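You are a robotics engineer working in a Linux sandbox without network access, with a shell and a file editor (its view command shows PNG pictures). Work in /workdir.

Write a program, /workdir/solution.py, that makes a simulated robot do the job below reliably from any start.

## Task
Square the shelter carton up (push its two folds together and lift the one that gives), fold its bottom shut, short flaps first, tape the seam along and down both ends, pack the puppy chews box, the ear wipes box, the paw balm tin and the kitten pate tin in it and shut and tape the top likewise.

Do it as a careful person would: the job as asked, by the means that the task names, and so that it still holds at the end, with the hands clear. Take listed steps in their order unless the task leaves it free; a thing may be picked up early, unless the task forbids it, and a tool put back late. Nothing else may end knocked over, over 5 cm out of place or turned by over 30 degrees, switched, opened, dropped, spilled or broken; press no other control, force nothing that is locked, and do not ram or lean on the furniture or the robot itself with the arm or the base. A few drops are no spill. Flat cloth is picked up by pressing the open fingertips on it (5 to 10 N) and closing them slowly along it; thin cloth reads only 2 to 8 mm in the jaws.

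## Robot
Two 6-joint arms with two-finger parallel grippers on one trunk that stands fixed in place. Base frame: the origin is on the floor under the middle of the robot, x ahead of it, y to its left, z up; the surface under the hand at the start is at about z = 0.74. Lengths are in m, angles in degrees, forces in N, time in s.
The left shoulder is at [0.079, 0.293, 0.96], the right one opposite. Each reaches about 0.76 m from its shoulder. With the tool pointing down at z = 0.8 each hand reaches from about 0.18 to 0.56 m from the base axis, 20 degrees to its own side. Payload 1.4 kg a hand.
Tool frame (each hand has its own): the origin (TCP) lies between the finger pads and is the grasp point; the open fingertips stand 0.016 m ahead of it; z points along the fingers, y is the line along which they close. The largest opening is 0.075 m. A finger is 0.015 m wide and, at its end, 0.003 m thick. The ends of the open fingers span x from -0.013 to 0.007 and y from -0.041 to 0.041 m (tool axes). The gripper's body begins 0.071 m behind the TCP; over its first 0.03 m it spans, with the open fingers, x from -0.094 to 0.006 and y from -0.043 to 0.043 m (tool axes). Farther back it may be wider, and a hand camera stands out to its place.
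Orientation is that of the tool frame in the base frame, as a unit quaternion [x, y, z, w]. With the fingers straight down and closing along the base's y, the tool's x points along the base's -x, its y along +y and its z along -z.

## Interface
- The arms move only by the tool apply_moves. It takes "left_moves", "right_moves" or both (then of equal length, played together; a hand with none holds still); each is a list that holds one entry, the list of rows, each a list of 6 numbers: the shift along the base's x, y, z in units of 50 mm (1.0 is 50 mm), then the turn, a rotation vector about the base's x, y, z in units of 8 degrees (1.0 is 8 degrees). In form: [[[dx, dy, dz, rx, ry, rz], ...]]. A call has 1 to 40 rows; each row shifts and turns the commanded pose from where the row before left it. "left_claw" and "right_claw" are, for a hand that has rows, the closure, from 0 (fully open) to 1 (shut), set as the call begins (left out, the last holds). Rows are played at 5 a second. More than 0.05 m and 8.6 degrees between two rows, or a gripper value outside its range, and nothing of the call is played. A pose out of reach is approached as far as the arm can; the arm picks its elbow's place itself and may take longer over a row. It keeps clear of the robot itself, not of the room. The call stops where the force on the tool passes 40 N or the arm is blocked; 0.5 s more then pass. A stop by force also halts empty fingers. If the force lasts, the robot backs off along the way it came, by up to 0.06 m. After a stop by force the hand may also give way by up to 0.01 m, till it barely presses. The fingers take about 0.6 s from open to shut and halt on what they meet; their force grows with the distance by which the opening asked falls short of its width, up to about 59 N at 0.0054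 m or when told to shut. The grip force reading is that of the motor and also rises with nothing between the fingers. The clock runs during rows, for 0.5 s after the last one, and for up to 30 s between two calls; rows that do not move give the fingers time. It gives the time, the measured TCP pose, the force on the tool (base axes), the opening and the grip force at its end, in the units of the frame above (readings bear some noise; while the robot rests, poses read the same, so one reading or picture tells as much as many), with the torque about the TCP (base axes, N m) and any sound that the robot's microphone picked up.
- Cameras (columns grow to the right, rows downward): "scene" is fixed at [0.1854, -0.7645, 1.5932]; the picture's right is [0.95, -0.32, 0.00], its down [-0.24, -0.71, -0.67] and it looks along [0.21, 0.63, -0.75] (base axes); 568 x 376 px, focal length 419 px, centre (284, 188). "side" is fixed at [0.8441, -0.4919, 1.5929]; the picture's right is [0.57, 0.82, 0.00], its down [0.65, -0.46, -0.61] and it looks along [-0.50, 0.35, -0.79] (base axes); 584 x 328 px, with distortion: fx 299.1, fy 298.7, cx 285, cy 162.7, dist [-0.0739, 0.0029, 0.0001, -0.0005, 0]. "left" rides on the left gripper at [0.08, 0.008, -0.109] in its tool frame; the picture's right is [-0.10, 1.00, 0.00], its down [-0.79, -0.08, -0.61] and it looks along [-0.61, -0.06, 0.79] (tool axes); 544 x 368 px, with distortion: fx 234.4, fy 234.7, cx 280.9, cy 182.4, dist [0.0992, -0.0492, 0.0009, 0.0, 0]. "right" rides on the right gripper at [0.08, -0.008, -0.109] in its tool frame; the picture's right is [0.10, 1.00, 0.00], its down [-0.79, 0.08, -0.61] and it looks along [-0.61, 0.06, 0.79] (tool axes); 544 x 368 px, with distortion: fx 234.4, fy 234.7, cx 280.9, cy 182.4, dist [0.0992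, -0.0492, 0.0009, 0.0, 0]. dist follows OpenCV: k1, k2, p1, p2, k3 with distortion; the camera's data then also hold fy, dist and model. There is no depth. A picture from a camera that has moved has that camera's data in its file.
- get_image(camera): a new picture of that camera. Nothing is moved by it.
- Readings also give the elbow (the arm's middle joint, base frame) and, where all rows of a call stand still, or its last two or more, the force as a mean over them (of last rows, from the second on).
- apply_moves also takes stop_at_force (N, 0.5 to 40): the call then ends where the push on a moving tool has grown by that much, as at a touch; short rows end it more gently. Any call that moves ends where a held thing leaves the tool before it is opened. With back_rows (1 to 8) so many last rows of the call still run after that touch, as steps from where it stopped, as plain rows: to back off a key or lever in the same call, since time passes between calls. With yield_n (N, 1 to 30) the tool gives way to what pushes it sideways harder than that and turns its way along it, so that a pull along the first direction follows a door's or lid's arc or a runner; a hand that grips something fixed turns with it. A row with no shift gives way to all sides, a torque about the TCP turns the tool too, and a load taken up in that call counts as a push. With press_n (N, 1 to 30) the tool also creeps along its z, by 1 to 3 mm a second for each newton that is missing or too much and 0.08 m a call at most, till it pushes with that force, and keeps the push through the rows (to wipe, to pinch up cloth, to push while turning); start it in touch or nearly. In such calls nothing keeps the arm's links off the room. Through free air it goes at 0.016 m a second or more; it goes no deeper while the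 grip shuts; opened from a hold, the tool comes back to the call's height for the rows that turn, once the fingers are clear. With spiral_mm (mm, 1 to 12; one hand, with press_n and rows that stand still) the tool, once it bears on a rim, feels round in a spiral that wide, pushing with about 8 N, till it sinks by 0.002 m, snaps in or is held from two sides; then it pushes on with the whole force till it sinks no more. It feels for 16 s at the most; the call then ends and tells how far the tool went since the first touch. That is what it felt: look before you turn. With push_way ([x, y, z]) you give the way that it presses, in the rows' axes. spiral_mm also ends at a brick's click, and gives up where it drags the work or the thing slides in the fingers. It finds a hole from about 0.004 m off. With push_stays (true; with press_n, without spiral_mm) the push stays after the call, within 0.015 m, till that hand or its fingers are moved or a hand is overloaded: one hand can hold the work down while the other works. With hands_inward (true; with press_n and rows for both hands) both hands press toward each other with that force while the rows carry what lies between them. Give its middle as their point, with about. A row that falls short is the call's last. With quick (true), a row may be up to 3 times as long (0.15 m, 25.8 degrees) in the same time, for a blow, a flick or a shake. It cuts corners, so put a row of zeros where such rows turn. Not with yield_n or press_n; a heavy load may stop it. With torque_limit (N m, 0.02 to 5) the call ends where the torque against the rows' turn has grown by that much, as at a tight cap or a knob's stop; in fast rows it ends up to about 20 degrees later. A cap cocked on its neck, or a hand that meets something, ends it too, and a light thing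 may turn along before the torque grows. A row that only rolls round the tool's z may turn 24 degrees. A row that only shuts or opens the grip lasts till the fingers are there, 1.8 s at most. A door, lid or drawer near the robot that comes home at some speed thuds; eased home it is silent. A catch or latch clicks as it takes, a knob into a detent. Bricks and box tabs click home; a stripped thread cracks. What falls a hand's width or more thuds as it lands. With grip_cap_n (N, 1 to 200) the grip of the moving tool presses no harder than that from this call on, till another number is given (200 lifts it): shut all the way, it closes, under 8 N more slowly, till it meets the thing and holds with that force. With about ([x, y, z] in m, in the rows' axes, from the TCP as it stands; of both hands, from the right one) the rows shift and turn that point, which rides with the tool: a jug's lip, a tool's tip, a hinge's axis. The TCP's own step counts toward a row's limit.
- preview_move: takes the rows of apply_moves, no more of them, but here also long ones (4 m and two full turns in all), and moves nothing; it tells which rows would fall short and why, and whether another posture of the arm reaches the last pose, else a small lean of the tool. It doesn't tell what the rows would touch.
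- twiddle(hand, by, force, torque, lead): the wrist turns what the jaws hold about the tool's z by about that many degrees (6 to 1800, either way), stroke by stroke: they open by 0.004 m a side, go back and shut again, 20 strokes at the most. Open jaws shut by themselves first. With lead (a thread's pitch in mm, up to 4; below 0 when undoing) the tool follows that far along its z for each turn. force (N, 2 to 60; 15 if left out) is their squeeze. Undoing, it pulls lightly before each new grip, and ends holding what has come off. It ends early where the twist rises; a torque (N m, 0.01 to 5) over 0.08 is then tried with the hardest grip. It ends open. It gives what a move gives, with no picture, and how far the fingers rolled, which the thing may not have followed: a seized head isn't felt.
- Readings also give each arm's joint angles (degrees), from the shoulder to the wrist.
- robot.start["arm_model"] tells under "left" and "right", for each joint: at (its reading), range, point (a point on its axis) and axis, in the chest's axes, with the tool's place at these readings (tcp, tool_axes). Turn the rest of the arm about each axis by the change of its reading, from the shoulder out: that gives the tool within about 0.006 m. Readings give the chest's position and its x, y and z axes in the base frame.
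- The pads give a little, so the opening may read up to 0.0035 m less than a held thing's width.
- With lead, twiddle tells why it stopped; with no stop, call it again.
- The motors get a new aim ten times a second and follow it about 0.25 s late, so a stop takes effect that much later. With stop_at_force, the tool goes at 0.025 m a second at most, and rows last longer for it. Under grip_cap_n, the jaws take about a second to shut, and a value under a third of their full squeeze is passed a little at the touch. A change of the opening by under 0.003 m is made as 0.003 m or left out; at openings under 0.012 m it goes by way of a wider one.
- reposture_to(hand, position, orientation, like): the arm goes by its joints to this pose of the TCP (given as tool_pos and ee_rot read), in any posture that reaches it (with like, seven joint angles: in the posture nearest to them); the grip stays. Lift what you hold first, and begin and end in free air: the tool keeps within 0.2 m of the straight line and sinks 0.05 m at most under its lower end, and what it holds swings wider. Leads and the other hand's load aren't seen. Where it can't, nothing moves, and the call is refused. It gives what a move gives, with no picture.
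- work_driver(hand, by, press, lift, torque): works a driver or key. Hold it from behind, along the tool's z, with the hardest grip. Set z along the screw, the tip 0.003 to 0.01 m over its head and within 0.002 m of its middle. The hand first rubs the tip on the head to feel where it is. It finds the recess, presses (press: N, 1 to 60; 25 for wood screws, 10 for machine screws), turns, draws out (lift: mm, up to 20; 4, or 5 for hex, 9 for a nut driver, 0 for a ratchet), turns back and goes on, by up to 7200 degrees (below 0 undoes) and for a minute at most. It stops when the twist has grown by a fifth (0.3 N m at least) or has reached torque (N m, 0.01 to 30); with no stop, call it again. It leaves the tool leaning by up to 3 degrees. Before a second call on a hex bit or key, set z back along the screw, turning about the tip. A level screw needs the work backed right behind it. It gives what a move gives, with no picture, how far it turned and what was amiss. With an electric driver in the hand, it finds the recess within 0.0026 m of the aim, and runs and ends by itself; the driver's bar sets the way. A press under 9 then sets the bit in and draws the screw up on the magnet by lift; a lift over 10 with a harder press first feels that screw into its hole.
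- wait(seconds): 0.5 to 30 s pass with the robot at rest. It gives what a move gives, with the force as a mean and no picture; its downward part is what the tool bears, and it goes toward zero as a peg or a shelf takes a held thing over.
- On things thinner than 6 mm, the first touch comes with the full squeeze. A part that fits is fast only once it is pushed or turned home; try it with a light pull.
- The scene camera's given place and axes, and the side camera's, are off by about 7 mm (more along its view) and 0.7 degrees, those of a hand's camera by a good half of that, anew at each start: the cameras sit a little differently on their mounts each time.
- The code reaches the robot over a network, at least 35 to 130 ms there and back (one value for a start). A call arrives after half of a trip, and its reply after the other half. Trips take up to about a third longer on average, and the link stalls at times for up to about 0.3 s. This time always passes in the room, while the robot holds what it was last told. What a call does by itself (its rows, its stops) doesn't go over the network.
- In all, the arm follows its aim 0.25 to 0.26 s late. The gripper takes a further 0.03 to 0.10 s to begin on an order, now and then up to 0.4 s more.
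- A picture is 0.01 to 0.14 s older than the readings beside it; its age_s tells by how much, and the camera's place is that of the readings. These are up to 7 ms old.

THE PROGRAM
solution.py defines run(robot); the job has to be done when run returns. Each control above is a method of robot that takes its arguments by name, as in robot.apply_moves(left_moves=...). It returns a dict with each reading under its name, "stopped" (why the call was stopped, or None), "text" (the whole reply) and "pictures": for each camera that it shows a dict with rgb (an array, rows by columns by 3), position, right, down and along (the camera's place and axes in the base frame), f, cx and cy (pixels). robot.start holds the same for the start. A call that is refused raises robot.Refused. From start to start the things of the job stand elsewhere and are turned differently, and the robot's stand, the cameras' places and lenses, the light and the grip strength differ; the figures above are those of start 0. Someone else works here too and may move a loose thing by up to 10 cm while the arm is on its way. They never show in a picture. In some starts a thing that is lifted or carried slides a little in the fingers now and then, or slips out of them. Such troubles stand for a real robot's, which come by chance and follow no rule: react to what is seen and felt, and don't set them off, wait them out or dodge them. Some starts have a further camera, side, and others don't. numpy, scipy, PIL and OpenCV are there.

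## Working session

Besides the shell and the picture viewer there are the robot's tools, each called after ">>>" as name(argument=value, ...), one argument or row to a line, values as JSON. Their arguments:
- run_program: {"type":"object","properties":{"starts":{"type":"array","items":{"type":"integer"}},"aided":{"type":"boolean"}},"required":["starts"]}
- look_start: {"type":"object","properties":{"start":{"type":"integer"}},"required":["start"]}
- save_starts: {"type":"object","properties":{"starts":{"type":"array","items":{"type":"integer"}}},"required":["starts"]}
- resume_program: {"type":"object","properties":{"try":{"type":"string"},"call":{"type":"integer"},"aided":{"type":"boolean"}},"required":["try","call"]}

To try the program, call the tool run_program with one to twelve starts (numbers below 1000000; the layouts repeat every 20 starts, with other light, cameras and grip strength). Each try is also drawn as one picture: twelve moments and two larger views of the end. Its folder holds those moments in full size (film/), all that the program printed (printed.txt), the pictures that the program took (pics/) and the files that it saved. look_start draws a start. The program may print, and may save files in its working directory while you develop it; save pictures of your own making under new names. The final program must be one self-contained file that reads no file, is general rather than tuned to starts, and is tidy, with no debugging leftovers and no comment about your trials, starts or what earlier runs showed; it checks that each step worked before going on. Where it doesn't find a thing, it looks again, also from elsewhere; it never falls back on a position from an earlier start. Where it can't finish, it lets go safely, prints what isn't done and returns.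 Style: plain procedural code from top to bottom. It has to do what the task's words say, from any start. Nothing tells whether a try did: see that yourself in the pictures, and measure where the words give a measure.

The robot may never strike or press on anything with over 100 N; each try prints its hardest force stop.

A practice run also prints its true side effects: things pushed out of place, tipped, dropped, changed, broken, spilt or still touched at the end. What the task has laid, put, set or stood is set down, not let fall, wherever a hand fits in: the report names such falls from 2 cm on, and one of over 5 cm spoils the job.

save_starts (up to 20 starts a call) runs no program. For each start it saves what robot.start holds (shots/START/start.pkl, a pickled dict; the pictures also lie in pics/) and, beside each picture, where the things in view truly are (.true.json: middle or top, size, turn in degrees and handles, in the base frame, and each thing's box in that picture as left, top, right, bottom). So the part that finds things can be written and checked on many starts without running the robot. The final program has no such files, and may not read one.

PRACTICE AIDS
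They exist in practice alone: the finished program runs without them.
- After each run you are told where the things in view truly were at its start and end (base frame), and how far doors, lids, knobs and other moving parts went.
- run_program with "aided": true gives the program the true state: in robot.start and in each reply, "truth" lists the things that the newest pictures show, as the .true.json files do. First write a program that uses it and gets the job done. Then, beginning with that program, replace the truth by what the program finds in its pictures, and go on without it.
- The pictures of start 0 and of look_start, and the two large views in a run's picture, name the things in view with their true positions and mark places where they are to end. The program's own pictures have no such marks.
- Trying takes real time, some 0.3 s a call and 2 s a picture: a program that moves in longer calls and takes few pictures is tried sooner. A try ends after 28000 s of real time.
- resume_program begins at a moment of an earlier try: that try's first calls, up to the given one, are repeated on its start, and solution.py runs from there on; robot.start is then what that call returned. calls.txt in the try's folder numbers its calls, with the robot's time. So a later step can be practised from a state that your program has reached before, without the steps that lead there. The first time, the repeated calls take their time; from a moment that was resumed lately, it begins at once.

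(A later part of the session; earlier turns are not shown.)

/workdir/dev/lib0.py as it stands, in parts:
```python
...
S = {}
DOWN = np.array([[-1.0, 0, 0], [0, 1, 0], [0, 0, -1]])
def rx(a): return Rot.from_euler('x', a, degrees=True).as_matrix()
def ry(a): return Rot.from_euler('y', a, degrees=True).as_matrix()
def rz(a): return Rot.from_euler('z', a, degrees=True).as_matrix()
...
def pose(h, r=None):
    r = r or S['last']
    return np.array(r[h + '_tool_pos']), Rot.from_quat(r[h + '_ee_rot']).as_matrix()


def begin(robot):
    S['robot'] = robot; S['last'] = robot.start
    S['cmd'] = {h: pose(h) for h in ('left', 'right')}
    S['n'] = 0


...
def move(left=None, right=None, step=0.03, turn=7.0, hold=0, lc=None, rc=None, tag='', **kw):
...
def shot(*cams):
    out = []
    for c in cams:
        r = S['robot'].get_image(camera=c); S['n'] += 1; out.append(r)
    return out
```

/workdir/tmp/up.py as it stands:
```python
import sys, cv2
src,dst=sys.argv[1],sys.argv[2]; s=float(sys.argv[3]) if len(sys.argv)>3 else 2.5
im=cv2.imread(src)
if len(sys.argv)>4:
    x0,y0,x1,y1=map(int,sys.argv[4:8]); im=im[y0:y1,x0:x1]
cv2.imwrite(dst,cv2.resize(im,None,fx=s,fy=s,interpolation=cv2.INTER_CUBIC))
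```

>>> run_program(
  starts=[0],
  aided=true,
)

```text
start 0: the program ran to its end; ended at 16 s after 10 calls; force stops 0; side effects: none; picture: runs/002_start0/film.png
truly, at the start (base frame, m): shelter carton middle [0.374, -0.13, 0.742], turned -113.0 degrees; puppy chews box middle [0.456, 0.196, 0.757], turned 136.0 degrees; shelter carton inside top [0.333, -0.113, 0.818], turned -113.0 degrees; ear wipes box middle [0.305, 0.231, 0.753], turned 132.0 degrees; paw balm tin middle [0.321, 0.087, 0.755], turned -167.0 degrees; kitten pate tin middle [0.426, 0.065, 0.757], turned 38.0 degrees; shelter carton back wall middle [0.315, -0.268, 0.751], turned to 178.0 degrees (shut 90.0, open 0.0); shelter carton left wall middle [0.388, -0.098, 0.748], turned to 2.0 degrees (shut 90.0, open 0.0); shelter carton front bottom flap middle [0.293, -0.095, 0.742], turned to 0.0 degrees (shut 90.0, open 0.0); shelter carton front top flap middle [0.456, -0.165, 0.742], turned to 0.0 degrees (shut 90.0, open 0.0); shelter carton back bottom flap middle [0.234, -0.233, 0.751], turned to 0.0 degrees (shut 90.0, open 0.0); shelter carton back top flap middle [0.397, -0.303, 0.751], turned to 0.0 degrees (shut 90.0, open 0.0); shelter carton left bottom flap middle [0.31, -0.064, 0.748], turned to 0.0 degrees (shut 90.0, open 0.0); shelter carton left top flap middle [0.466, -0.131, 0.748], turned to 0.0 degrees (shut 90.0, open 0.0); shelter carton right wall middle [0.301, -0.3, 0.744], turned to 2.0 degrees (shut 90.0, open 0.0); treat tube middle [0.403, 0.371, 0.781], turned -85.0 degrees
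truly, at the end (base frame, m): shelter carton middle [0.374, -0.13, 0.742], turned -113.0 degrees; puppy chews box middle [0.456, 0.196, 0.757], turned 136.0 degrees; shelter carton inside top [0.333, -0.113, 0.818], turned -113.0 degrees; ear wipes box middle [0.305, 0.231, 0.753], turned 132.0 degrees; paw balm tin middle [0.321, 0.087, 0.755], turned -167.0 degrees; kitten pate tin middle [0.426, 0.065, 0.757], turned 38.0 degrees; treat tube middle [0.293, 0.377, 0.781], turned -88.0 degrees; treat tube middle [0.403, 0.371, 0.781], turned -85.0 degrees; keeper cap middle [0.318, 0.517, 0.749], turned -98.0 degrees; shelter carton right wall middle [0.301, -0.3, 0.744], turned to 2.0 degrees (shut 90.0, open 0.0); shelter carton back wall middle [0.315, -0.268, 0.751], turned to 178.0 degrees (shut 90.0, open 0.0); shelter carton back top flap middle [0.397, -0.303, 0.751], turned to 0.0 degrees (shut 90.0, open 0.0); treat tube middle [0.513, 0.349, 0.781], turned -99.0 degrees; shelter carton back bottom flap middle [0.234, -0.233, 0.751], turned to 0.0 degrees (shut 90.0, open 0.0); red tape gun middle [0.399, -0.504, 0.769], turned 6.0 degrees; spinner base middle [0.456, 0.62, 0.756], turned -91.0 degrees
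truly, parts that move: shelter carton back wall turns from 90 (shut) to 0 (open) degrees: 178 at the start, 178 to 178 on the way, 178 at the end; shelter carton left wall turns from 90 (shut) to 0 (open) degrees: 2 at the start, 2 to 2 on the way, 2 at the end; shelter carton front bottom flap turns from 90 (shut) to 0 (open) degrees: 0 at the start, 0 to 0 on the way, 0 at the end; shelter carton front top flap turns from 90 (shut) to 0 (open) degrees: 0 at the start, 0 to 0 on the way, 0 at the end; shelter carton back bottom flap turns from 90 (shut) to 0 (open) degrees: 0 at the start, 0 to 0 on the way, 0 at the end; shelter carton back top flap turns from 90 (shut) to 0 (open) degrees: 0 at the start, 0 to 0 on the way, 0 at the end; shelter carton left bottom flap turns from 90 (shut) to 0 (open) degrees: 0 at the start, 0 to 0 on the way, 0 at the end; shelter carton left top flap turns from 90 (shut) to 0 (open) degrees: 0 at the start, 0 to 0 on the way, 0 at the end
 {'name': 'treat tube', 'centre': [0.403, 0.371, 0.781], 'size': [0.076, 0.046, 0.082], 'yaw': -85.0, 'tilt': 0, 'foot_top_z': [0.74, 0.822]}, {'name': 'keeper cap', 'centre': [0.318, 0.517, 0.749], 'size': [0.025, 0.043, 0.018], 'yaw': -98.0, 'tilt': 0, 'foot_top_z': [0.74, 0.758]}, {'name': 'shelter carton right wall', 'centre': [0.301, -0.3, 0.744], 'moves': 'turns', 'axis': [-0.92, 0.39, 0.0], 'pivot': [0.331, -0.231, 0.743], 'now': 2.0, 'shut_open': [90.0, 0.0]}, {'name': 'shelter carton back wall', 'centre': [0.315, -0.268, 0.751], 'moves': 'turns', 'axis': [-0.92, 0.39, 0.0], 'pivot': [0.272, -0.369, 0.749], 'now': 178.0, 'shut_open': [90.0, 0.0]}, {'name': 'shelter carton right top flap', 'centre': [0.38, -0.334, 0.744], 'handles': [[0.407, -0.345, 0.744]], 'moves': 'turns', 'axis': [-0.39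, -0.92, 0.03], 'pivot': [0.345, -0.319, 0.744], 'now': -0.0, 'shut_open': [90.0, 0.0]}, {'name': 'shelter carton back top flap', 'centre': [0.397, -0.303, 0.751], 'handles': [[0.424, -0.314, 0.751]], 'moves': 'turns', 'axis': [0.39, 0.92, 0.0], 'pivot': [0.362, -0.288, 0.751], 'now': 0.0, 'shut_open': [90.0, 0.0]}, {'name': 'treat tube', 'centre': [0.513, 0.349, 0.781], 'size': [0.076, 0.046, 0.082], 'yaw': -99.0, 'tilt': 0, 'foot_top_z': [0.74, 0.822]}, {'name': 'shelter carton back bottom flap', 'centre': [0.234, -0.233, 0.751], 'handles': [[0.192, -0.254, 0.751]], 'moves': 'turns', 'axis': [-0.39, -0.92, 0.0], 'pivot': [0.269, -0.248, 0.751], 'now': 0.0, 'shut_open': [90.0, 0.0]}, {'name': 'red tape gun', 'centre': [0.399, -0.504, 0.769], 'size': [0.307, 0.125, 0.058], 'yaw': 6.0, 'tilt': 0, 'foot_top_z': [0.74, 0.798], 'handles': [[0.308, -0.531, 0.769]]}], 'pictures': {}}
clock: 15.8
left_tool_pos: [0.3014, 0.4005, 0.9994]
left_ee_rot: [-0.002, 1.0, 0.003, 0.001]
left_contact_force: [0.4, -0.1, -0.5]
left_mean force: [-0.21, -0.11, -0.39]
left_ft_torque: [0.02, 0.05, -0.01]
left_gripper_width: 0.0749
left_grip_force: 0.0
left_joint angles: [-19.3, 6.6, 0.0, 93.2, 80.1, 90.3, -19.1]
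left_elbow: [0.1071, 0.317, 1.2222]
right_tool_pos: [0.2828, -0.3754, 1.0251]
right_ee_rot: [0.255, 0.938, 0.1, 0.213]
right_contact_force: [-0.4, 0.5, -0.8]
right_mean force: [-0.6, 0.3, -0.51]
right_ft_torque: [-0.01, 0.01, 0.0]
right_gripper_width: 0.0749
right_grip_force: 0.0
right_joint angles: [-31.4, -18.0, 0.0, 111.2, 65.6, 72.4, 2.3]
right_elbow: [0.0081, -0.2679, 1.2108]
chest position: [0.0, -0.0002, 0.96]
chest axes: [[1.0, 0.0, 0.0], [0.0, 1.0, 0.0], [0.0, 0.0, 1.0]]
```

```bash
cd /workdir; ls -R runs | head -70; cat runs/002_start0/calls.txt; cut -c1-400 runs/002_start0/printed.txt | grep -v "^\[{" | head -90
```

```text
runs:
002_start0

runs/002_start0:
calls.txt
film
film.png
pics
printed.txt
solution.py

runs/002_start0/film:
00_0s.png
01_0s.png
02_7s.png
03_7s.png
04_7s.png
05_7s.png
06_14s.png
07_14s.png
08_14s.png
09_14s.png
10_16s.png
11_16s.png

runs/002_start0/pics:
000_left.json
000_left.png
000_right.json
000_right.png
000_scene.json
000_scene.png
000_side.json
000_side.png
003_right.json
003_right.png
1 2.4 s apply_moves
2 4.6 s apply_moves
3 4.8 s get_image
4 6.6 s apply_moves
5 7.4 s apply_moves
6 9.6 s apply_moves
7 10.7 s apply_moves
8 14.1 s apply_moves
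9 14.2 s preview_move
10 15.8 s wait
[1] t=2.4  stop=None
    l p=[0.3013 0.4005 0.9995] e=[ 1.3  0.5 -0.5] a=[0.3 0.  0.1] F=[0.0, -0.1, 0.9] w=0.0749 g=0.1 q=[-19.3, 6.6, 0.0, 93.2, 80.1, 90.3, -19.2]
    r p=[ 0.3007 -0.3003  0.9986] e=[ 0.7 -0.3 -1.4] a=[-0.1 -0.1 -0.2] F=[0.4, 0.1, -0.4] w=0.0749 g=0.0 q=[0.0, 2.7, 0.0, 97.6, 79.6, 90.1, 0.2]
1.9754254817962646 clock: 2.4
left_tool_pos: [0.3013, 0.4005, 0.9995]
left_ee_rot: [-0.001, 1.0, 0.003, 0.0]
left_contact_force: [0.0, -0.1, 0.9]
left_ft_torque: [0.03, 0.0, 0.01]
left_gripper_width: 0.0749
left_grip_force: 0.1
left_joint angles: [-19.3, 6.6, 0.0, 93.2, 80.1, 90.3, -19.2]
left_elbow: [0.1071, 0.317, 1.2222]
right_tool_pos: [0.3007, -0.3003, 0.9986]
right_ee_rot: [0.002, 1.0, -0.001, 0.001]
right_contact_force: [0.4, 0.1, -0.4]
right_ft_torque: [0.0, -0.03, -0.01]
right_gripper_width: 0.0749
right_grip_force: 0.0
right_joint angles: [0.0, 2.7, 0.0, 97.6, 79.6, 90.1, 0.2]
right_elbow: [0.092, -0.2998, 1.2238]
left joints allow a turn about the tool's z of: [100.0, -140.0]
right joints allow a turn about the tool's z of: [120.0, -120.0]
chest position: [0.0, -0.0002, 0.96]
chest axes: [[1.0, 0.0, 0.0], [0.0, 1.0, 0.0], [0.0, 0.0, 1.0]] ['stopped', 'text', 'clock', 'left_tool_pos', 'left_ee_rot', 'left_contact_force', 'left_ft_torque', 'left_gripper_width', 'left_grip_force', 'left_joint angles', 'left_elbow', 'right_tool_pos', 'right_ee_rot', 'right_contact_force', 'right_ft_torque', 'right_gripper_width', 'right_grip_force', 'right_joint angles', 'right_elbow', "le
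[2] t=4.6  stop=None
    l p=[0.3014 0.4004 0.9994] e=[ 1.4  0.4 -0.6] a=[ 0.3 -0.1  0.1] F=[0.1, 0.0, -0.2] w=0.0749 g=0.1 q=[-19.3, 6.6, 0.0, 93.2, 80.1, 90.3, -19.1]
    r p=[ 0.2806 -0.5215  0.9806] e=[ 0.6 -1.5  0.6] a=[-0.2 -0.2 -0. ] F=[-1.1, 0.9, -0.7] w=0.0749 g=0.1 q=[-45.1, 18.5, 0.0, 82.8, 78.5, 90.0, -0.1]
taken ['stopped', 'text', 'taken', 'truth', 'pictures'] ['right']
[4] t=6.6  stop=None
    l p=[0.3014 0.4005 0.9994] e=[ 1.4  0.5 -0.6] a=[ 0.3 -0.1  0.2] F=[-0.2, 0.0, -1.1] w=0.0749 g=0.1 q=[-19.3, 6.6, 0.0, 93.2, 80.1, 90.3, -19.1]
    r p=[ 0.2455 -0.5557  0.9093] e=[5.5 4.3 9.3] a=[-3.1 -1.7  3.5] F=[-0.7, 1.0, 0.3] w=0.0749 g=0.0 q=[-57.2, 41.1, 0.0, 72.2, 87.8, 86.2, 8.5]
[5] t=7.4  stop=None
    l p=[0.3014 0.4005 0.9994] e=[ 1.4  0.5 -0.6] a=[ 0.3 -0.1  0.2] F=[-0.6, 0.0, -0.3] w=0.0749 g=0.0 q=[-19.3, 6.6, 0.0, 93.2, 80.1, 90.3, -19.1]
    r p=[ 0.2549 -0.5554  0.906 ] e=[-75.1  24.6  26. ] a=[ -2.6  -2.9 -23.9] F=[-1.1, 1.1, 0.0] w=0.0749 g=0.0 q=[-55.5, 42.5, 0.0, 70.5, 87.9, 86.4, 7.6]
[6] t=9.6  stop=None
    l p=[0.3014 0.4005 0.9994] e=[ 1.4  0.5 -0.6] a=[ 0.3 -0.1  0.2] F=[-0.4, 0.5, -0.1] w=0.0749 g=0.1 q=[-19.3, 6.6, 0.0, 93.2, 80.1, 90.3, -19.1]
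    r p=[ 0.2525 -0.3752  0.8862] e=[-77.5  24.8  26.2] a=[ -4.2  -9.9 -21.6] F=[0.2, -1.2, -0.3] w=0.0749 g=0.0 q=[-33.4, -20.3, 0.0, 143.4, 46.2, 90.0, 78.4]
[7] t=10.7  stop=None
    l p=[0.3014 0.4005 0.9994] e=[ 1.4  0.5 -0.6] a=[ 0.3 -0.1  0.2] F=[-0.6, -0.2, -1.1] w=0.0749 g=0.2 q=[-19.3, 6.6, 0.0, 93.2, 80.1, 90.3, -19.1]
    r p=[ 0.2032 -0.3749  0.8859] e=[-76.8  25.1  25.9] a=[ -5.9  -9.2 -21.6] F=[1.3, -1.4, 0.1] w=0.0749 g=0.1 q=[-43.1, -33.8, 0.0, 150.3, 52.7, 90.1, 78.6]
[8] t=14.1  stop=None
    l p=[0.3014 0.4005 0.9994] e=[ 1.4  0.5 -0.6] a=[ 0.3 -0.1  0.2] F=[-0.8, 0.2, -0.2] w=0.0749 g=0.0 q=[-19.3, 6.6, 0.0, 93.2, 80.1, 90.3, -19.1]
    r p=[ 0.2828 -0.3756  1.0254] e=[-77.2  24.4  25.4] a=[ 15.8  -7.  -17.2] F=[-0.8, 0.4, -0.8] w=0.0749 g=0.0 q=[-31.5, -18.1, 0.0, 111.2, 65.6, 72.4, 2.2]
{'stopped': None, 'text': "right hand would fall short: row 1 (row 1: the arm can't take that pose from this posture; short by 0.117 m and 0.0 degrees; no clear posture reaches the last pose from here)", 'right hand would fall short': "row 1 (row 1: the arm can't take that pose from this posture; short by 0.117 m and 0.0 degrees; no clear posture reaches the last pose from here)", 'truth': [{'name
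clock: 15.8
left_tool_pos: [0.3014, 0.4005, 0.9994]
left_ee_rot: [-0.002, 1.0, 0.003, 0.001]
left_contact_force: [0.4, -0.1, -0.5]
left_mean force: [-0.21, -0.11, -0.39]
left_ft_torque: [0.02, 0.05, -0.01]
left_gripper_width: 0.0749
left_grip_force: 0.0
left_joint angles: [-19.3, 6.6, 0.0, 93.2, 80.1, 90.3, -19.1]
left_elbow: [0.1071, 0.317, 1.2222]
right_tool_pos: [0.2828, -0.3754, 1.0251]
right_ee_rot: [0.255, 0.938, 0.1, 0.213]
right_contact_force: [-0.4, 0.5, -0.8]
right_mean force: [-0.6, 0.3, -0.51]
right_ft_torque: [-0.01, 0.01, 0.0]
right_gripper_width: 0.0749
right_grip_force: 0.0
right_joint angles: [-31.4, -18.0, 0.0, 111.2, 65.6, 72.4, 2.3]
right_elbow: [0.0081, -0.2679, 1.2108]
chest position: [0.0, -0.0002, 0.96]
chest axes: [[1.0, 0.0, 0.0], [0.0, 1.0, 0.0], [0.0, 0.0, 1.0]]
```

```bash
cd /workdir; python3 tmp/up.py runs/002_start0/pics/003_right.png tmp/a.png 2.5; python3 -c "
import cv2; print(cv2.imread('runs/002_start0/film.png').shape, cv2.imread('runs/002_start0/film/00_0s.png').shape)"
```

```text
(1000, 1280, 3) (400, 640, 3)
```

View /workdir/tmp/a.png

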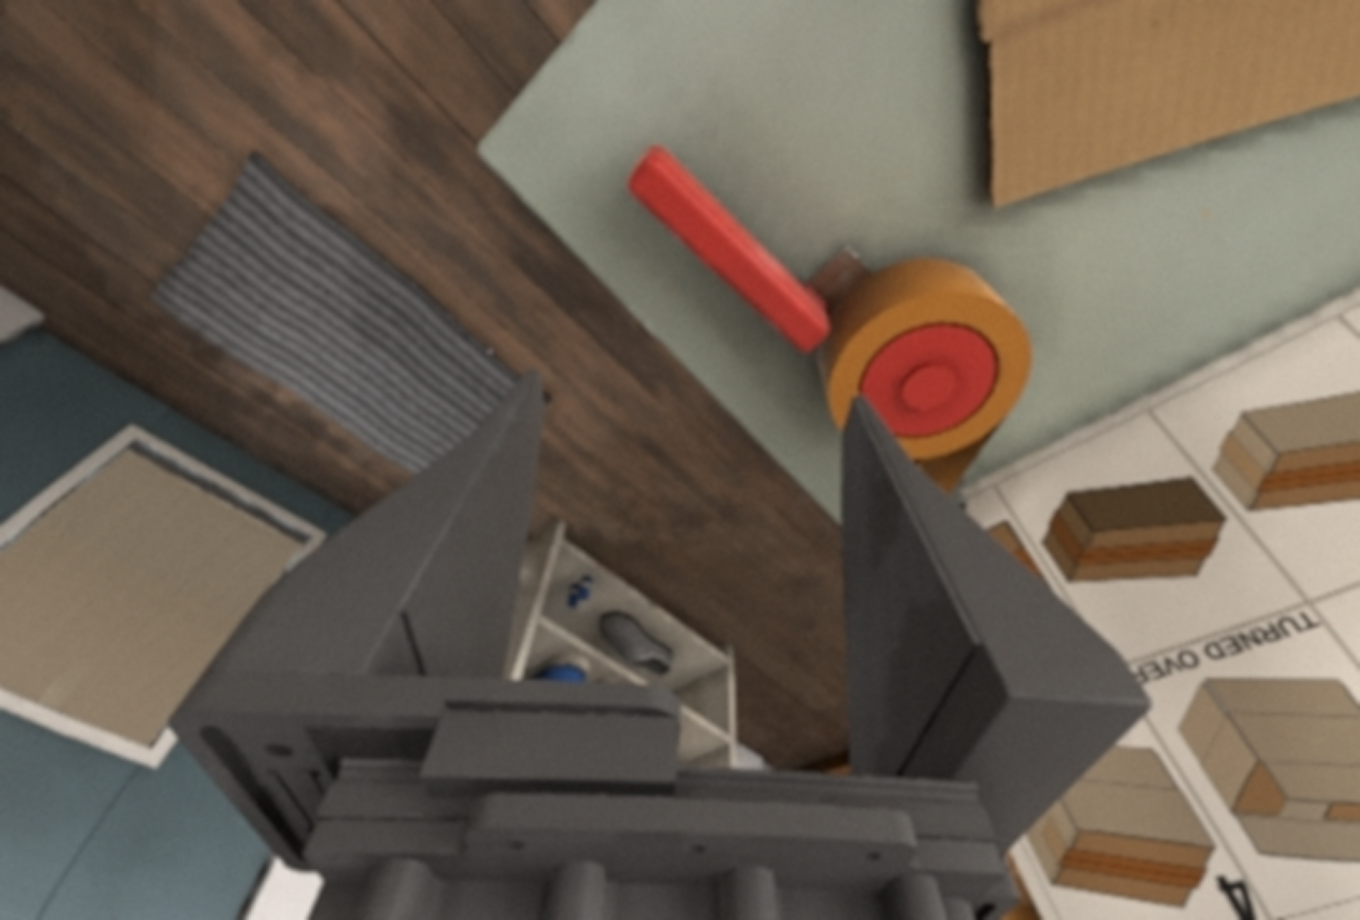

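View /workdir/runs/002_start0/film.png

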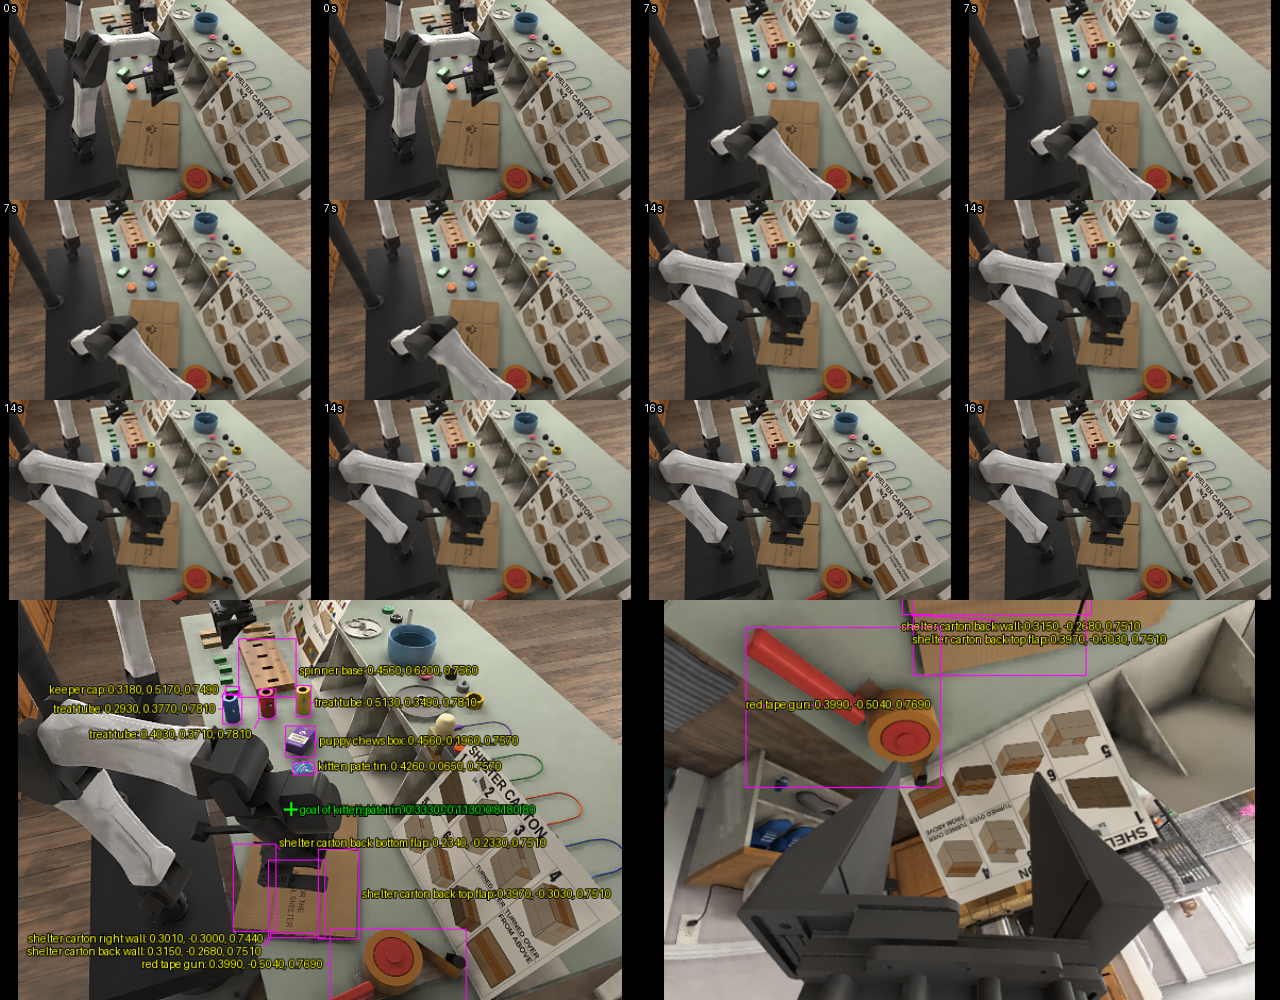

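```bash
cd /workdir; cat > dev/kin.py <<'E'

SIDE = {'left': 1.0, 'right': -1.0}
Q_LO = np.array([-148.0, -88, 2, -88, 2, -118])
Q_HI = np.array([173.0, 118, 175, 88, 178, 118])
UPPER, FORE, FORE_UP, WRIST, HAND, CRANK = 0.264, 0.245, 0.06, 0.0739, 0.1664, 0.044


def fk(h, q):
    s = SIDE[h]
    R = rz(-s * q[0]); p = np.array([0.06, 0.3 * s, 0.96]) + R @ [0.02, 0, 0]
    pts = [p]
    R = R @ ry(q[1]); p = p + R @ [0, 0, UPPER]; pts.append(p)
    R = R @ ry(q[2]); p = p + R @ [-FORE_UP, 0, FORE]; pts.append(p)
    R = R @ ry(q[3]); p = p + R @ [0, 0, WRIST]; pts.append(p)
    R = R @ rx(-s * (q[4] - 90)) @ rz(-s * q[5])
    return p + R @ [CRANK, 0, HAND], R, pts


def ik(h, p, R):
    """Joint angles (degrees) of a tool pose, or None if it is beyond the arm's length."""
    s = SIDE[h]
    w = np.asarray(p) - R @ [CRANK, 0, HAND] - [0.06, 0.3 * s, 0.96]
    az = np.degrees(np.arctan2(w[1], w[0]))
    Rl = rz(-az) @ R; z = Rl[:, 2]
    pitch = np.degrees(np.arctan2(z[0], z[2]))
    if pitch < -30: pitch += 360
    Rw = ry(-pitch) @ Rl
    side = np.degrees(np.arctan2(-Rw[1, 2], Rw[2, 2]))
    Rr = rx(-side) @ Rw
    roll = np.degrees(np.arctan2(Rr[1, 0], Rr[0, 0]))
    a = np.hypot(w[0], w[1]) - 0.02 - WRIST * np.sin(np.radians(pitch))
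    b = w[2] - WRIST * np.cos(np.radians(pitch))
    fore = np.hypot(FORE, FORE_UP)
    c = (a * a + b * b - UPPER ** 2 - fore ** 2) / (2 * UPPER * fore)
    if abs(c) > 1: return None
    e = np.arccos(c)
    q2 = np.degrees(np.arctan2(a, b) - np.arctan2(fore * np.sin(e), UPPER + fore * np.cos(e)))
    q3 = np.degrees(e + np.arctan2(FORE_UP, FORE))
    return np.array([-s * az, q2, q3, pitch - q2 - q3, 90 - s * side, -s * roll])


def margin(h, p, R):
    """Degrees left to the nearest joint limit (negative if the pose cannot be taken)."""
    q = ik(h, p, R)
    if q is None: return -99.0
    return float(min((q - Q_LO).min(), (Q_HI - q).min(), q[2] - 25))
E
cat > tmp/t.py <<'E'
exec(open('dev/lib0.py').read()); exec(open('dev/kin.py').read())
import pickle
for s in range(4):
    d=pickle.load(open(f'shots/{s}/start.pkl','rb'))
    for h in ('left','right'):
        q=np.delete(d['arm_model'][h]['at'],2); p,R,_=fk(h,q); P,RR=pose(h,d)
        print(h,(p-P)*1000,np.degrees(Rot.from_matrix(R@RR.T).as_rotvec()),ik(h,P,RR)-q)
P=np.array([0.2828, -0.3754, 1.0251]);RR=Rot.from_quat([0.255, 0.938, 0.1, 0.213]).as_matrix()
print(ik('right',P,RR),[-31.4, -18.0, 0.0, 111.2, 65.6, 72.4, 2.3])
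print(fk('right',[-31.4, -18.0,  111.2, 65.6, 72.4, 2.3])[0]-P, fk('right',[-57.2, 41.1, 72.2, 87.8, 86.2, 8.5])[0]-[ 0.2455,-0.5557,0.9093])
E
python3 tmp/t.py
```

```text
left [-0.127  -0.1144  0.019 ] [-0.0652  0.0397  0.0492] [ 0.0157  0.0077 -0.0131 -0.0079  0.0752 -0.0336]
right [0.0568 0.03   0.0895] [-0.0398 -0.0212 -0.039 ] [-0.018  -0.0036  0.0289 -0.0182 -0.0447 -0.0569]
left [-0.1473  0.1831 -0.0507] [-0.0016  0.0415 -0.0428] [ 0.0226 -0.0216  0.0128 -0.029  -0.0155  0.0656]
right [0.1244 0.1048 0.0006] [-0.0149  0.0123  0.06  ] [-0.0282 -0.0475  0.0534 -0.0212 -0.0118  0.0318]
left [0.0062 0.1584 0.0529] [-0.0068 -0.0021  0.0268] [ 0.0265 -0.0204  0.0421 -0.0227  0.0071 -0.0003]
right [-0.0534  0.1855 -0.1156] [-0.0165 -0.0282  0.0202] [-0.0406  0.0325 -0.066   0.0603 -0.0189 -0.0203]
left [-0.0205  0.1915 -0.1214] [0.0847 0.0278 0.0023] [-0.0145  0.0023 -0.0356  0.0483 -0.0879 -0.0163]
right [ 0.0297  0.0096 -0.0784] [-0.0126 -0.0653  0.0053] [-0.0163  0.0459 -0.0689  0.0796 -0.0348 -0.011 ]
[-31.465  -17.8814 111.1085  65.6795  72.3932   2.2554] [-31.4, -18.0, 0.0, 111.2, 65.6, 72.4, 2.3]
[-0.      0.0003  0.    ] [0.0001 0.     0.0001]
```

```bash
cd /workdir; cat > dev/lib1.py <<'E'

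def view_pose(target, yaw, tilt, dist, off=20, roll=0):
    """tool pose whose camera sees target at 'off' degrees from the tool's z"""
    R = rz(yaw) @ rx(roll) @ ry(-tilt) @ DOWN
    d = R @ [-np.sin(np.radians(off)), 0, np.cos(np.radians(off))]
    cam = np.asarray(target) - d * dist
    return cam - R @ [0.08, 0, -0.109], R


def truth(name, r=None):
    for t in (r or S['last']).get('truth', []):
        if t['name'] == name: S.setdefault('tr', {})[name] = t
    return S.get('tr', {}).get(name)
E
cat > tmp/t.py <<'E'
exec(open('dev/lib0.py').read()); exec(open('dev/kin.py').read()); exec(open('dev/lib1.py').read())
for a in [([0.50,-0.53,0.77],-30,10,0.22),([0.50,-0.53,0.77],-90,0,0.20),([0.50,-0.53,0.77],-90,40,0.19),([0.50,-0.53,0.77],60,10,0.20),([0.50,-0.53,0.77],60,40,0.19),([0.40,-0.52,0.77],-10,0,0.24,10),([0.38,-0.52,0.77],-90,0,0.24),([0.38,-0.52,0.77],-90,45,0.2),([0.38,-0.52,0.77],45,30,0.2),([0.65,-0.42,0.85],-10,45,0.34)]:
    p,R=view_pose(*a); print(a,p,ik('right',p,R),margin('right',p,R))
E
python3 tmp/t.py
```

```text
([0.5, -0.53, 0.77], -30, 10, 0.22) [ 0.4894 -0.5239  0.8671] [-27.6076  54.0076  50.6122  65.3887  90.4153   2.356 ] 22.61128230633784
([0.5, -0.53, 0.77], -90, 0, 0.2) [ 0.5    -0.5416  0.8489] None -99.0
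([0.5, -0.53, 0.77], -90, 40, 0.19) [ 0.5    -0.4968  0.8329] [-15.6843  44.2931  79.9394  42.9868 128.2325  69.8697] 45.01315263784433
([0.5, -0.53, 0.77], 60, 10, 0.2) [ 0.4989 -0.532   0.8498] [-26.1982  58.0801  46.6859  74.5642  80.0222 -86.1398] 13.43582116379281
([0.5, -0.53, 0.77], 60, 40, 0.19) [ 0.4834 -0.5587  0.8329] [ -39.7949   66.2448   38.5409   83.3383   50.6973 -102.7002] 4.661691016603498
([0.4, -0.52, 0.77], -10, 0, 0.24, 10) [ 0.4377 -0.5267  0.8974] [-29.0926  52.7963  46.8663  80.3373  90.     -19.0926] 7.662660922997333
([0.38, -0.52, 0.77], -90, 0, 0.24) [ 0.38   -0.5179  0.8865] [-39.2998  33.7896  82.003   64.2075  90.      50.7002] 23.792545094450873
([0.38, -0.52, 0.77], -90, 45, 0.2) [ 0.38   -0.4724  0.834 ] [-15.0147  20.4542 120.655   24.3666 133.0758  69.2269] 44.9241682768282
([0.38, -0.52, 0.77], 45, 30, 0.2) [ 0.3592 -0.5408  0.8442] [-45.5718  30.1373  98.0101  52.1828  60.0016 -90.6603] 27.3397022040365
([0.65, -0.42, 0.85], -10, 45, 0.34) [ 0.4781 -0.3897  0.9732] [-12.6416   4.6712 110.2634  20.0958  88.1325  -1.8685] 64.73660952964207
```

```bash
cd /workdir; cat > dev/e2.py <<'E'

def run(robot):
    begin(robot)
    move(left=[([0.3,0.4,1.0],DOWN)], right=[([0.35,-0.4,1.0],DOWN)])
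    for a in [([0.65,-0.42,0.85],-10,45,0.34),([0.50,-0.53,0.77],-30,10,0.22),([0.50,-0.53,0.77],-90,40,0.19),([0.38,-0.52,0.77],-90,45,0.2),([0.38,-0.52,0.77],-90,0,0.24),([0.40,-0.52,0.77],-10,0,0.24,10),([0.38,-0.52,0.77],45,30,0.2),([0.48,-0.53,0.77],60,30,0.20)]:
        p,R=view_pose(*a)
        p0,R0=S['cmd']['right']
        move(right=[(p0*[1,1,0]+[0,0,max(p0[2],0.89)],None),(p*[1,1,0]+[0,0,max(p[2],0.89)],R),(p,R)])
        shot('right')
E
cat > mk.sh <<'E'
#!/bin/bash
cd /workdir; cat dev/lib0.py dev/kin.py dev/lib1.py "$@" > solution.py; python3 -m py_compile solution.py
E
chmod +x mk.sh; ./mk.sh dev/e2.py
cat > tmp/mont.py <<'E'
import sys, cv2, numpy as np, os
out=sys.argv[1]; cols=int(sys.argv[2]); s=float(sys.argv[3]); ims=[]
for f in sys.argv[4:]:
    im=cv2.imread(f); im=cv2.resize(im,None,fx=s,fy=s,interpolation=cv2.INTER_CUBIC if s>1 else cv2.INTER_AREA)
    cv2.putText(im,os.path.basename(f)[:-4],(4,16),0,0.55,(0,255,255),1); ims.append(im)
H=max(i.shape[0] for i in ims); W=max(i.shape[1] for i in ims)
ims=[cv2.copyMakeBorder(i,0,H-i.shape[0],0,W-i.shape[1],0) for i in ims]
while len(ims)%cols: ims.append(ims[0]*0)
cv2.imwrite(out,np.vstack([np.hstack(ims[i:i+cols]) for i in range(0,len(ims),cols)]))
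E
```

```text
(no output)
```

>>> run_program(
  starts=[0],
)

```text
start 0: the program ran to its end; ended at 25 s after 17 calls; force stops 0; side effects: none; picture: runs/003_start0/film.png
truly, at the start (base frame, m): shelter carton middle [0.374, -0.13, 0.742], turned -113.0 degrees; puppy chews box middle [0.456, 0.196, 0.757], turned 136.0 degrees; shelter carton inside top [0.333, -0.113, 0.818], turned -113.0 degrees; ear wipes box middle [0.305, 0.231, 0.753], turned 132.0 degrees; paw balm tin middle [0.321, 0.087, 0.755], turned -167.0 degrees; kitten pate tin middle [0.426, 0.065, 0.757], turned 38.0 degrees; shelter carton back wall middle [0.315, -0.268, 0.751], turned to 178.0 degrees (shut 90.0, open 0.0); shelter carton left wall middle [0.388, -0.098, 0.748], turned to 2.0 degrees (shut 90.0, open 0.0); shelter carton front bottom flap middle [0.293, -0.095, 0.742], turned to 0.0 degrees (shut 90.0, open 0.0); shelter carton front top flap middle [0.456, -0.165, 0.742], turned to 0.0 degrees (shut 90.0, open 0.0); shelter carton back bottom flap middle [0.234, -0.233, 0.751], turned to 0.0 degrees (shut 90.0, open 0.0); shelter carton back top flap middle [0.397, -0.303, 0.751], turned to 0.0 degrees (shut 90.0, open 0.0); shelter carton left bottom flap middle [0.31, -0.064, 0.748], turned to 0.0 degrees (shut 90.0, open 0.0); shelter carton left top flap middle [0.466, -0.131, 0.748], turned to 0.0 degrees (shut 90.0, open 0.0); shelter carton right wall middle [0.301, -0.3, 0.744], turned to 2.0 degrees (shut 90.0, open 0.0); treat tube middle [0.403, 0.371, 0.781], turned -85.0 degrees
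truly, at the end (base frame, m): shelter carton middle [0.374, -0.13, 0.742], turned -113.0 degrees; puppy chews box middle [0.456, 0.196, 0.757], turned 136.0 degrees; shelter carton inside top [0.333, -0.113, 0.818], turned -113.0 degrees; ear wipes box middle [0.305, 0.231, 0.753], turned 132.0 degrees; paw balm tin middle [0.321, 0.087, 0.755], turned -167.0 degrees; kitten pate tin middle [0.426, 0.065, 0.757], turned 38.0 degrees; red tape gun middle [0.399, -0.504, 0.769], turned 6.0 degrees; treat tube middle [0.293, 0.377, 0.781], turned -88.0 degrees; treat tube middle [0.403, 0.371, 0.781], turned -85.0 degrees; leaflet middle [0.667, -0.399, 0.873], turned -91.0 degrees; shelter carton right top flap middle [0.38, -0.334, 0.744], turned to -0.0 degrees (shut 90.0, open 0.0); keeper cap middle [0.318, 0.517, 0.749], turned -98.0 degrees; shelter carton back top flap middle [0.397, -0.303, 0.751], turned to 0.0 degrees (shut 90.0, open 0.0); treat tube middle [0.513, 0.349, 0.781], turned -99.0 degrees; shelter carton right wall middle [0.301, -0.3, 0.744], turned to 2.0 degrees (shut 90.0, open 0.0); shelter carton back wall middle [0.315, -0.268, 0.751], turned to 178.0 degrees (shut 90.0, open 0.0)
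truly, parts that move: shelter carton back wall turns from 90 (shut) to 0 (open) degrees: 178 at the start, 178 to 178 on the way, 178 at the end; shelter carton left wall turns from 90 (shut) to 0 (open) degrees: 2 at the start, 2 to 2 on the way, 2 at the end; shelter carton front bottom flap turns from 90 (shut) to 0 (open) degrees: 0 at the start, 0 to 0 on the way, 0 at the end; shelter carton front top flap turns from 90 (shut) to 0 (open) degrees: 0 at the start, 0 to 0 on the way, 0 at the end; shelter carton back bottom flap turns from 90 (shut) to 0 (open) degrees: 0 at the start, 0 to 0 on the way, 0 at the end; shelter carton back top flap turns from 90 (shut) to 0 (open) degrees: 0 at the start, 0 to 0 on the way, 0 at the end; shelter carton left bottom flap turns from 90 (shut) to 0 (open) degrees: 0 at the start, 0 to 0 on the way, 0 at the end; shelter carton left top flap turns from 90 (shut) to 0 (open) degrees: 0 at the start, 0 to 0 on the way, 0 at the end
0.1  0.2] F=[0.0, 0.0, -0.3] w=0.0749 g=0.1 q=[-19.3, 6.5, 0.0, 93.2, 80.1, 90.3, -19.2]
    r p=[ 0.4779 -0.3903  0.9728] e=[-0.2 -0.6 -0.4] a=[0.  0.2 0.1] F=[1.2, -0.6, 0.2] w=0.0749 g=0.1 q=[-12.7, 4.8, 0.0, 110.1, 20.3, 88.1, -2.0]
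[4] t=7.1  stop=None
    l p=[0.3013 0.4007 0.9996] e=[ 1.3  0.7 -0.4] a=[ 0.3 -0.1  0.2] F=[-0.3, -0.1, -1.1] w=0.0749 g=0.1 q=[-19.3, 6.5, 0.0, 93.2, 80.1, 90.3, -19.2]
    r p=[ 0.4886 -0.523   0.8648] e=[-0.8  0.9 -2.3] a=[0.1 0.  0.1] F=[-2.0, 0.9, 0.3] w=0.0749 g=0.0 q=[-27.6, 53.8, 0.0, 51.6, 64.8, 90.3, 2.3]
[6] t=10.6  stop=None
    l p=[0.3013 0.4007 0.9996] e=[ 1.3  0.7 -0.4] a=[ 0.3 -0.1  0.2] F=[-0.6, -0.5, -0.6] w=0.0749 g=0.1 q=[-19.3, 6.5, 0.0, 93.2, 80.1, 90.3, -19.2]
    r p=[ 0.4994 -0.4976  0.8357] e=[-0.6 -0.8  2.8] a=[ 0.1  0.  -0.1] F=[2.0, -0.9, -0.2] w=0.0749 g=0.0 q=[-15.8, 44.1, 0.0, 79.6, 43.6, 128.2, 70.0]
[8] t=13.1  stop=None
    l p=[0.3013 0.4007 0.9996] e=[ 1.3  0.7 -0.4] a=[ 0.3 -0.1  0.2] F=[-0.8, -0.5, -1.0] w=0.0749 g=0.0 q=[-19.3, 6.5, 0.0, 93.2, 80.1, 90.3, -19.2]
    r p=[ 0.3804 -0.4719  0.835 ] e=[0.4 0.5 1. ] a=[ 0.2 -0.1 -0.1] F=[-0.8, 0.1, 0.2] w=0.0749 g=0.1 q=[-15.0, 20.4, 0.0, 120.4, 24.9, 132.9, 69.5]
[10] t=15.8  stop=None
    l p=[0.3013 0.4007 0.9996] e=[ 1.3  0.7 -0.4] a=[ 0.3 -0.1  0.2] F=[-1.0, 0.5, 0.2] w=0.0749 g=0.1 q=[-19.3, 6.5, 0.0, 93.2, 80.1, 90.3, -19.2]
    r p=[ 0.3805 -0.5187  0.8868] e=[ 0.5 -0.8  0.3] a=[ 0.1  0.1 -0. ] F=[-1.8, 1.2, -1.1] w=0.0749 g=0.0 q=[-39.3, 34.0, 0.0, 81.5, 64.5, 90.0, 50.7]
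[12] t=19.4  stop=None
    l p=[0.3013 0.4007 0.9996] e=[ 1.3  0.7 -0.4] a=[ 0.3 -0.1  0.2] F=[-0.6, -0.4, 0.4] w=0.0749 g=0.2 q=[-19.3, 6.5, 0.0, 93.2, 80.1, 90.3, -19.2]
    r p=[ 0.4386 -0.5254  0.8971] e=[ 0.9  1.3 -0.3] a=[-0.1 -0.2 -0.4] F=[-1.2, 0.5, -1.0] w=0.0749 g=0.0 q=[-28.9, 52.5, 0.0, 47.5, 79.8, 90.0, -18.5]
[14] t=22.5  stop=None
    l p=[0.3013 0.4007 0.9996] e=[ 1.3  0.7 -0.4] a=[ 0.3 -0.1  0.2] F=[-0.8, 0.8, -0.3] w=0.0749 g=0.0 q=[-19.3, 6.5, 0.0, 93.2, 80.1, 90.3, -19.2]
    r p=[ 0.3589 -0.5424  0.8456] e=[-0.3 -1.6  1.4] a=[-0.2  0.2 -0.5] F=[-0.3, 0.3, -0.4] w=0.0749 g=0.1 q=[-45.6, 30.0, 0.0, 97.7, 52.3, 60.3, -90.2]
[16] t=24.8  stop=None
    l p=[0.3013 0.4006 0.9996] e=[ 1.3  0.6 -0.4] a=[ 0.3 -0.1  0.2] F=[-1.0, -0.4, -0.6] w=0.0749 g=0.1 q=[-19.3, 6.5, 0.0, 93.2, 80.1, 90.3, -19.2]
    r p=[ 0.4668 -0.5555  0.8449] e=[ 1.5 -0.   0.7] a=[-0.1 -0.4 -0.4] F=[0.0, -0.1, 0.8] w=0.0749 g=0.0 q=[-37.5, 55.2, 0.0, 54.5, 74.1, 60.2, -98.2]
```

```bash
cd /workdir; d=runs/003_start0/pics; python3 tmp/mont.py tmp/a.png 2 1.7 $d/00[3579]_right.png; python3 tmp/mont.py tmp/b.png 2 1.7 $d/01[1357]_right.png
```

```text
(no output)
```

View /workdir/tmp/a.png

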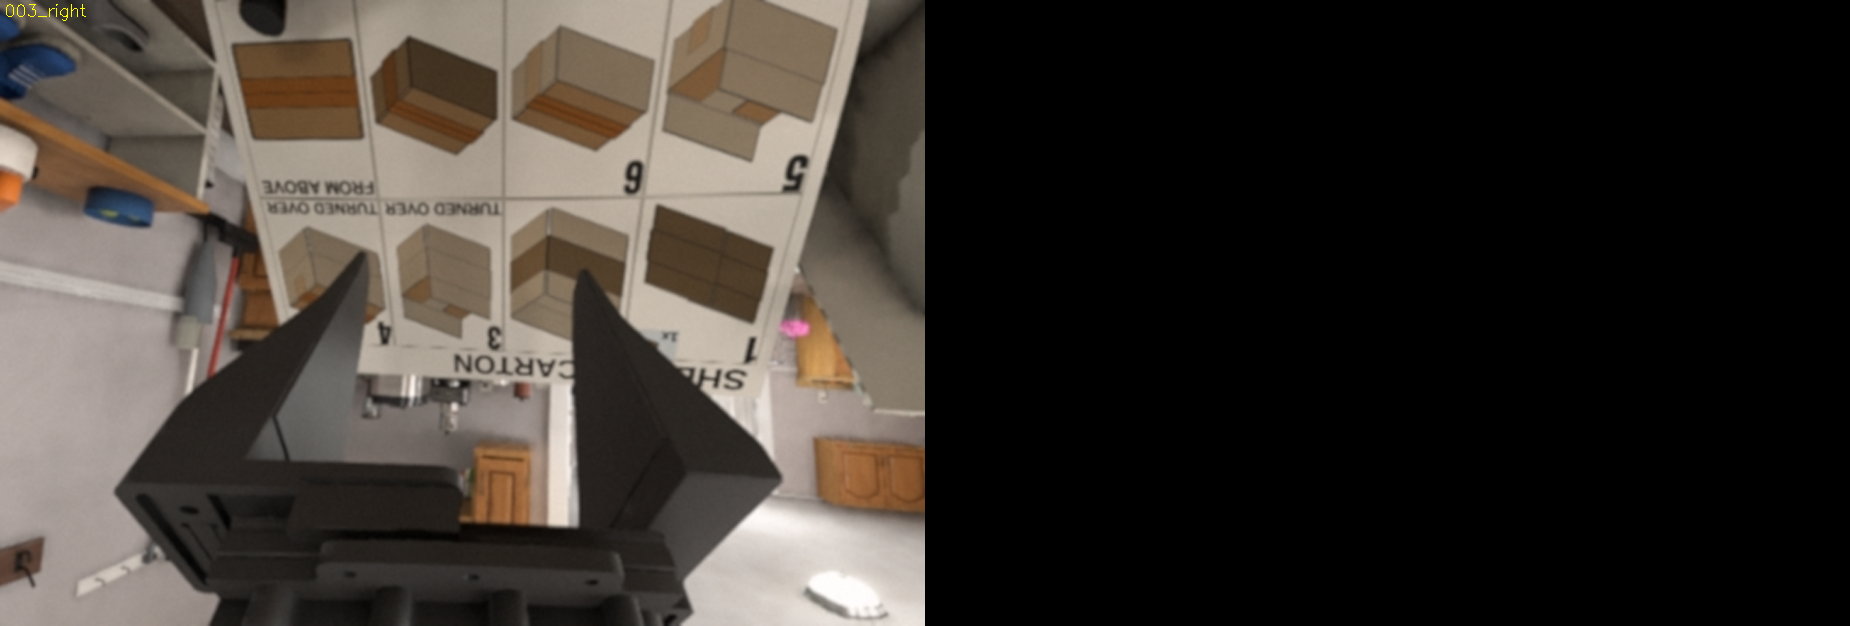

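View /workdir/tmp/b.png

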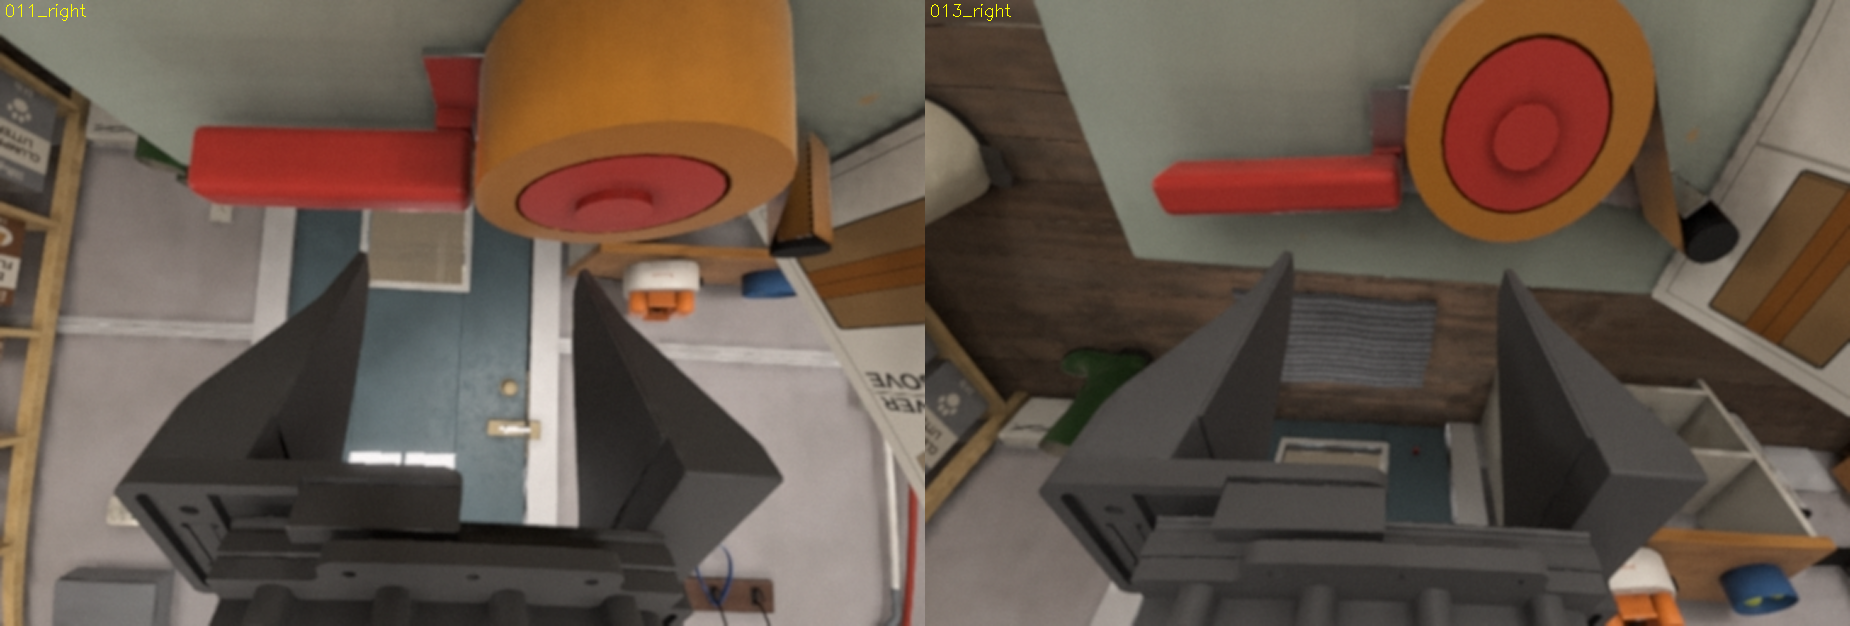

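```bash
cd /workdir; ls runs/003_start0/pics runs/003_start0; cat runs/003_start0/calls.txt | head -20
```

```text
runs/003_start0:
calls.txt
film
film.png
pics
printed.txt
solution.py

runs/003_start0/pics:
000_left.json
000_left.png
000_right.json
000_right.png
000_scene.json
000_scene.png
000_side.json
000_side.png
003_right.json
003_right.png
006_right.json
006_right.png
008_right.json
008_right.png
011_right.json
011_right.png
013_right.json
013_right.png
016_right.json
016_right.png
018_right.json
018_right.png
021_right.json
021_right.png
1 2.4 s apply_moves
2 4.8 s apply_moves
3 4.9 s get_image
4 7.1 s apply_moves
5 7.2 s get_image
6 10.6 s apply_moves
7 10.7 s get_image
8 13.1 s apply_moves
9 13.2 s get_image
10 15.8 s apply_moves
11 15.9 s get_image
12 19.4 s apply_moves
13 19.5 s get_image
14 22.5 s apply_moves
15 22.6 s get_image
16 24.8 s apply_moves
17 24.9 s get_image
```

```bash
cd /workdir; d=runs/003_start0/pics; python3 tmp/mont.py tmp/a.png 2 1.7 $d/00[68]_right.png $d/01[68]_right.png $d/021_right.png
```

```text
(no output)
```

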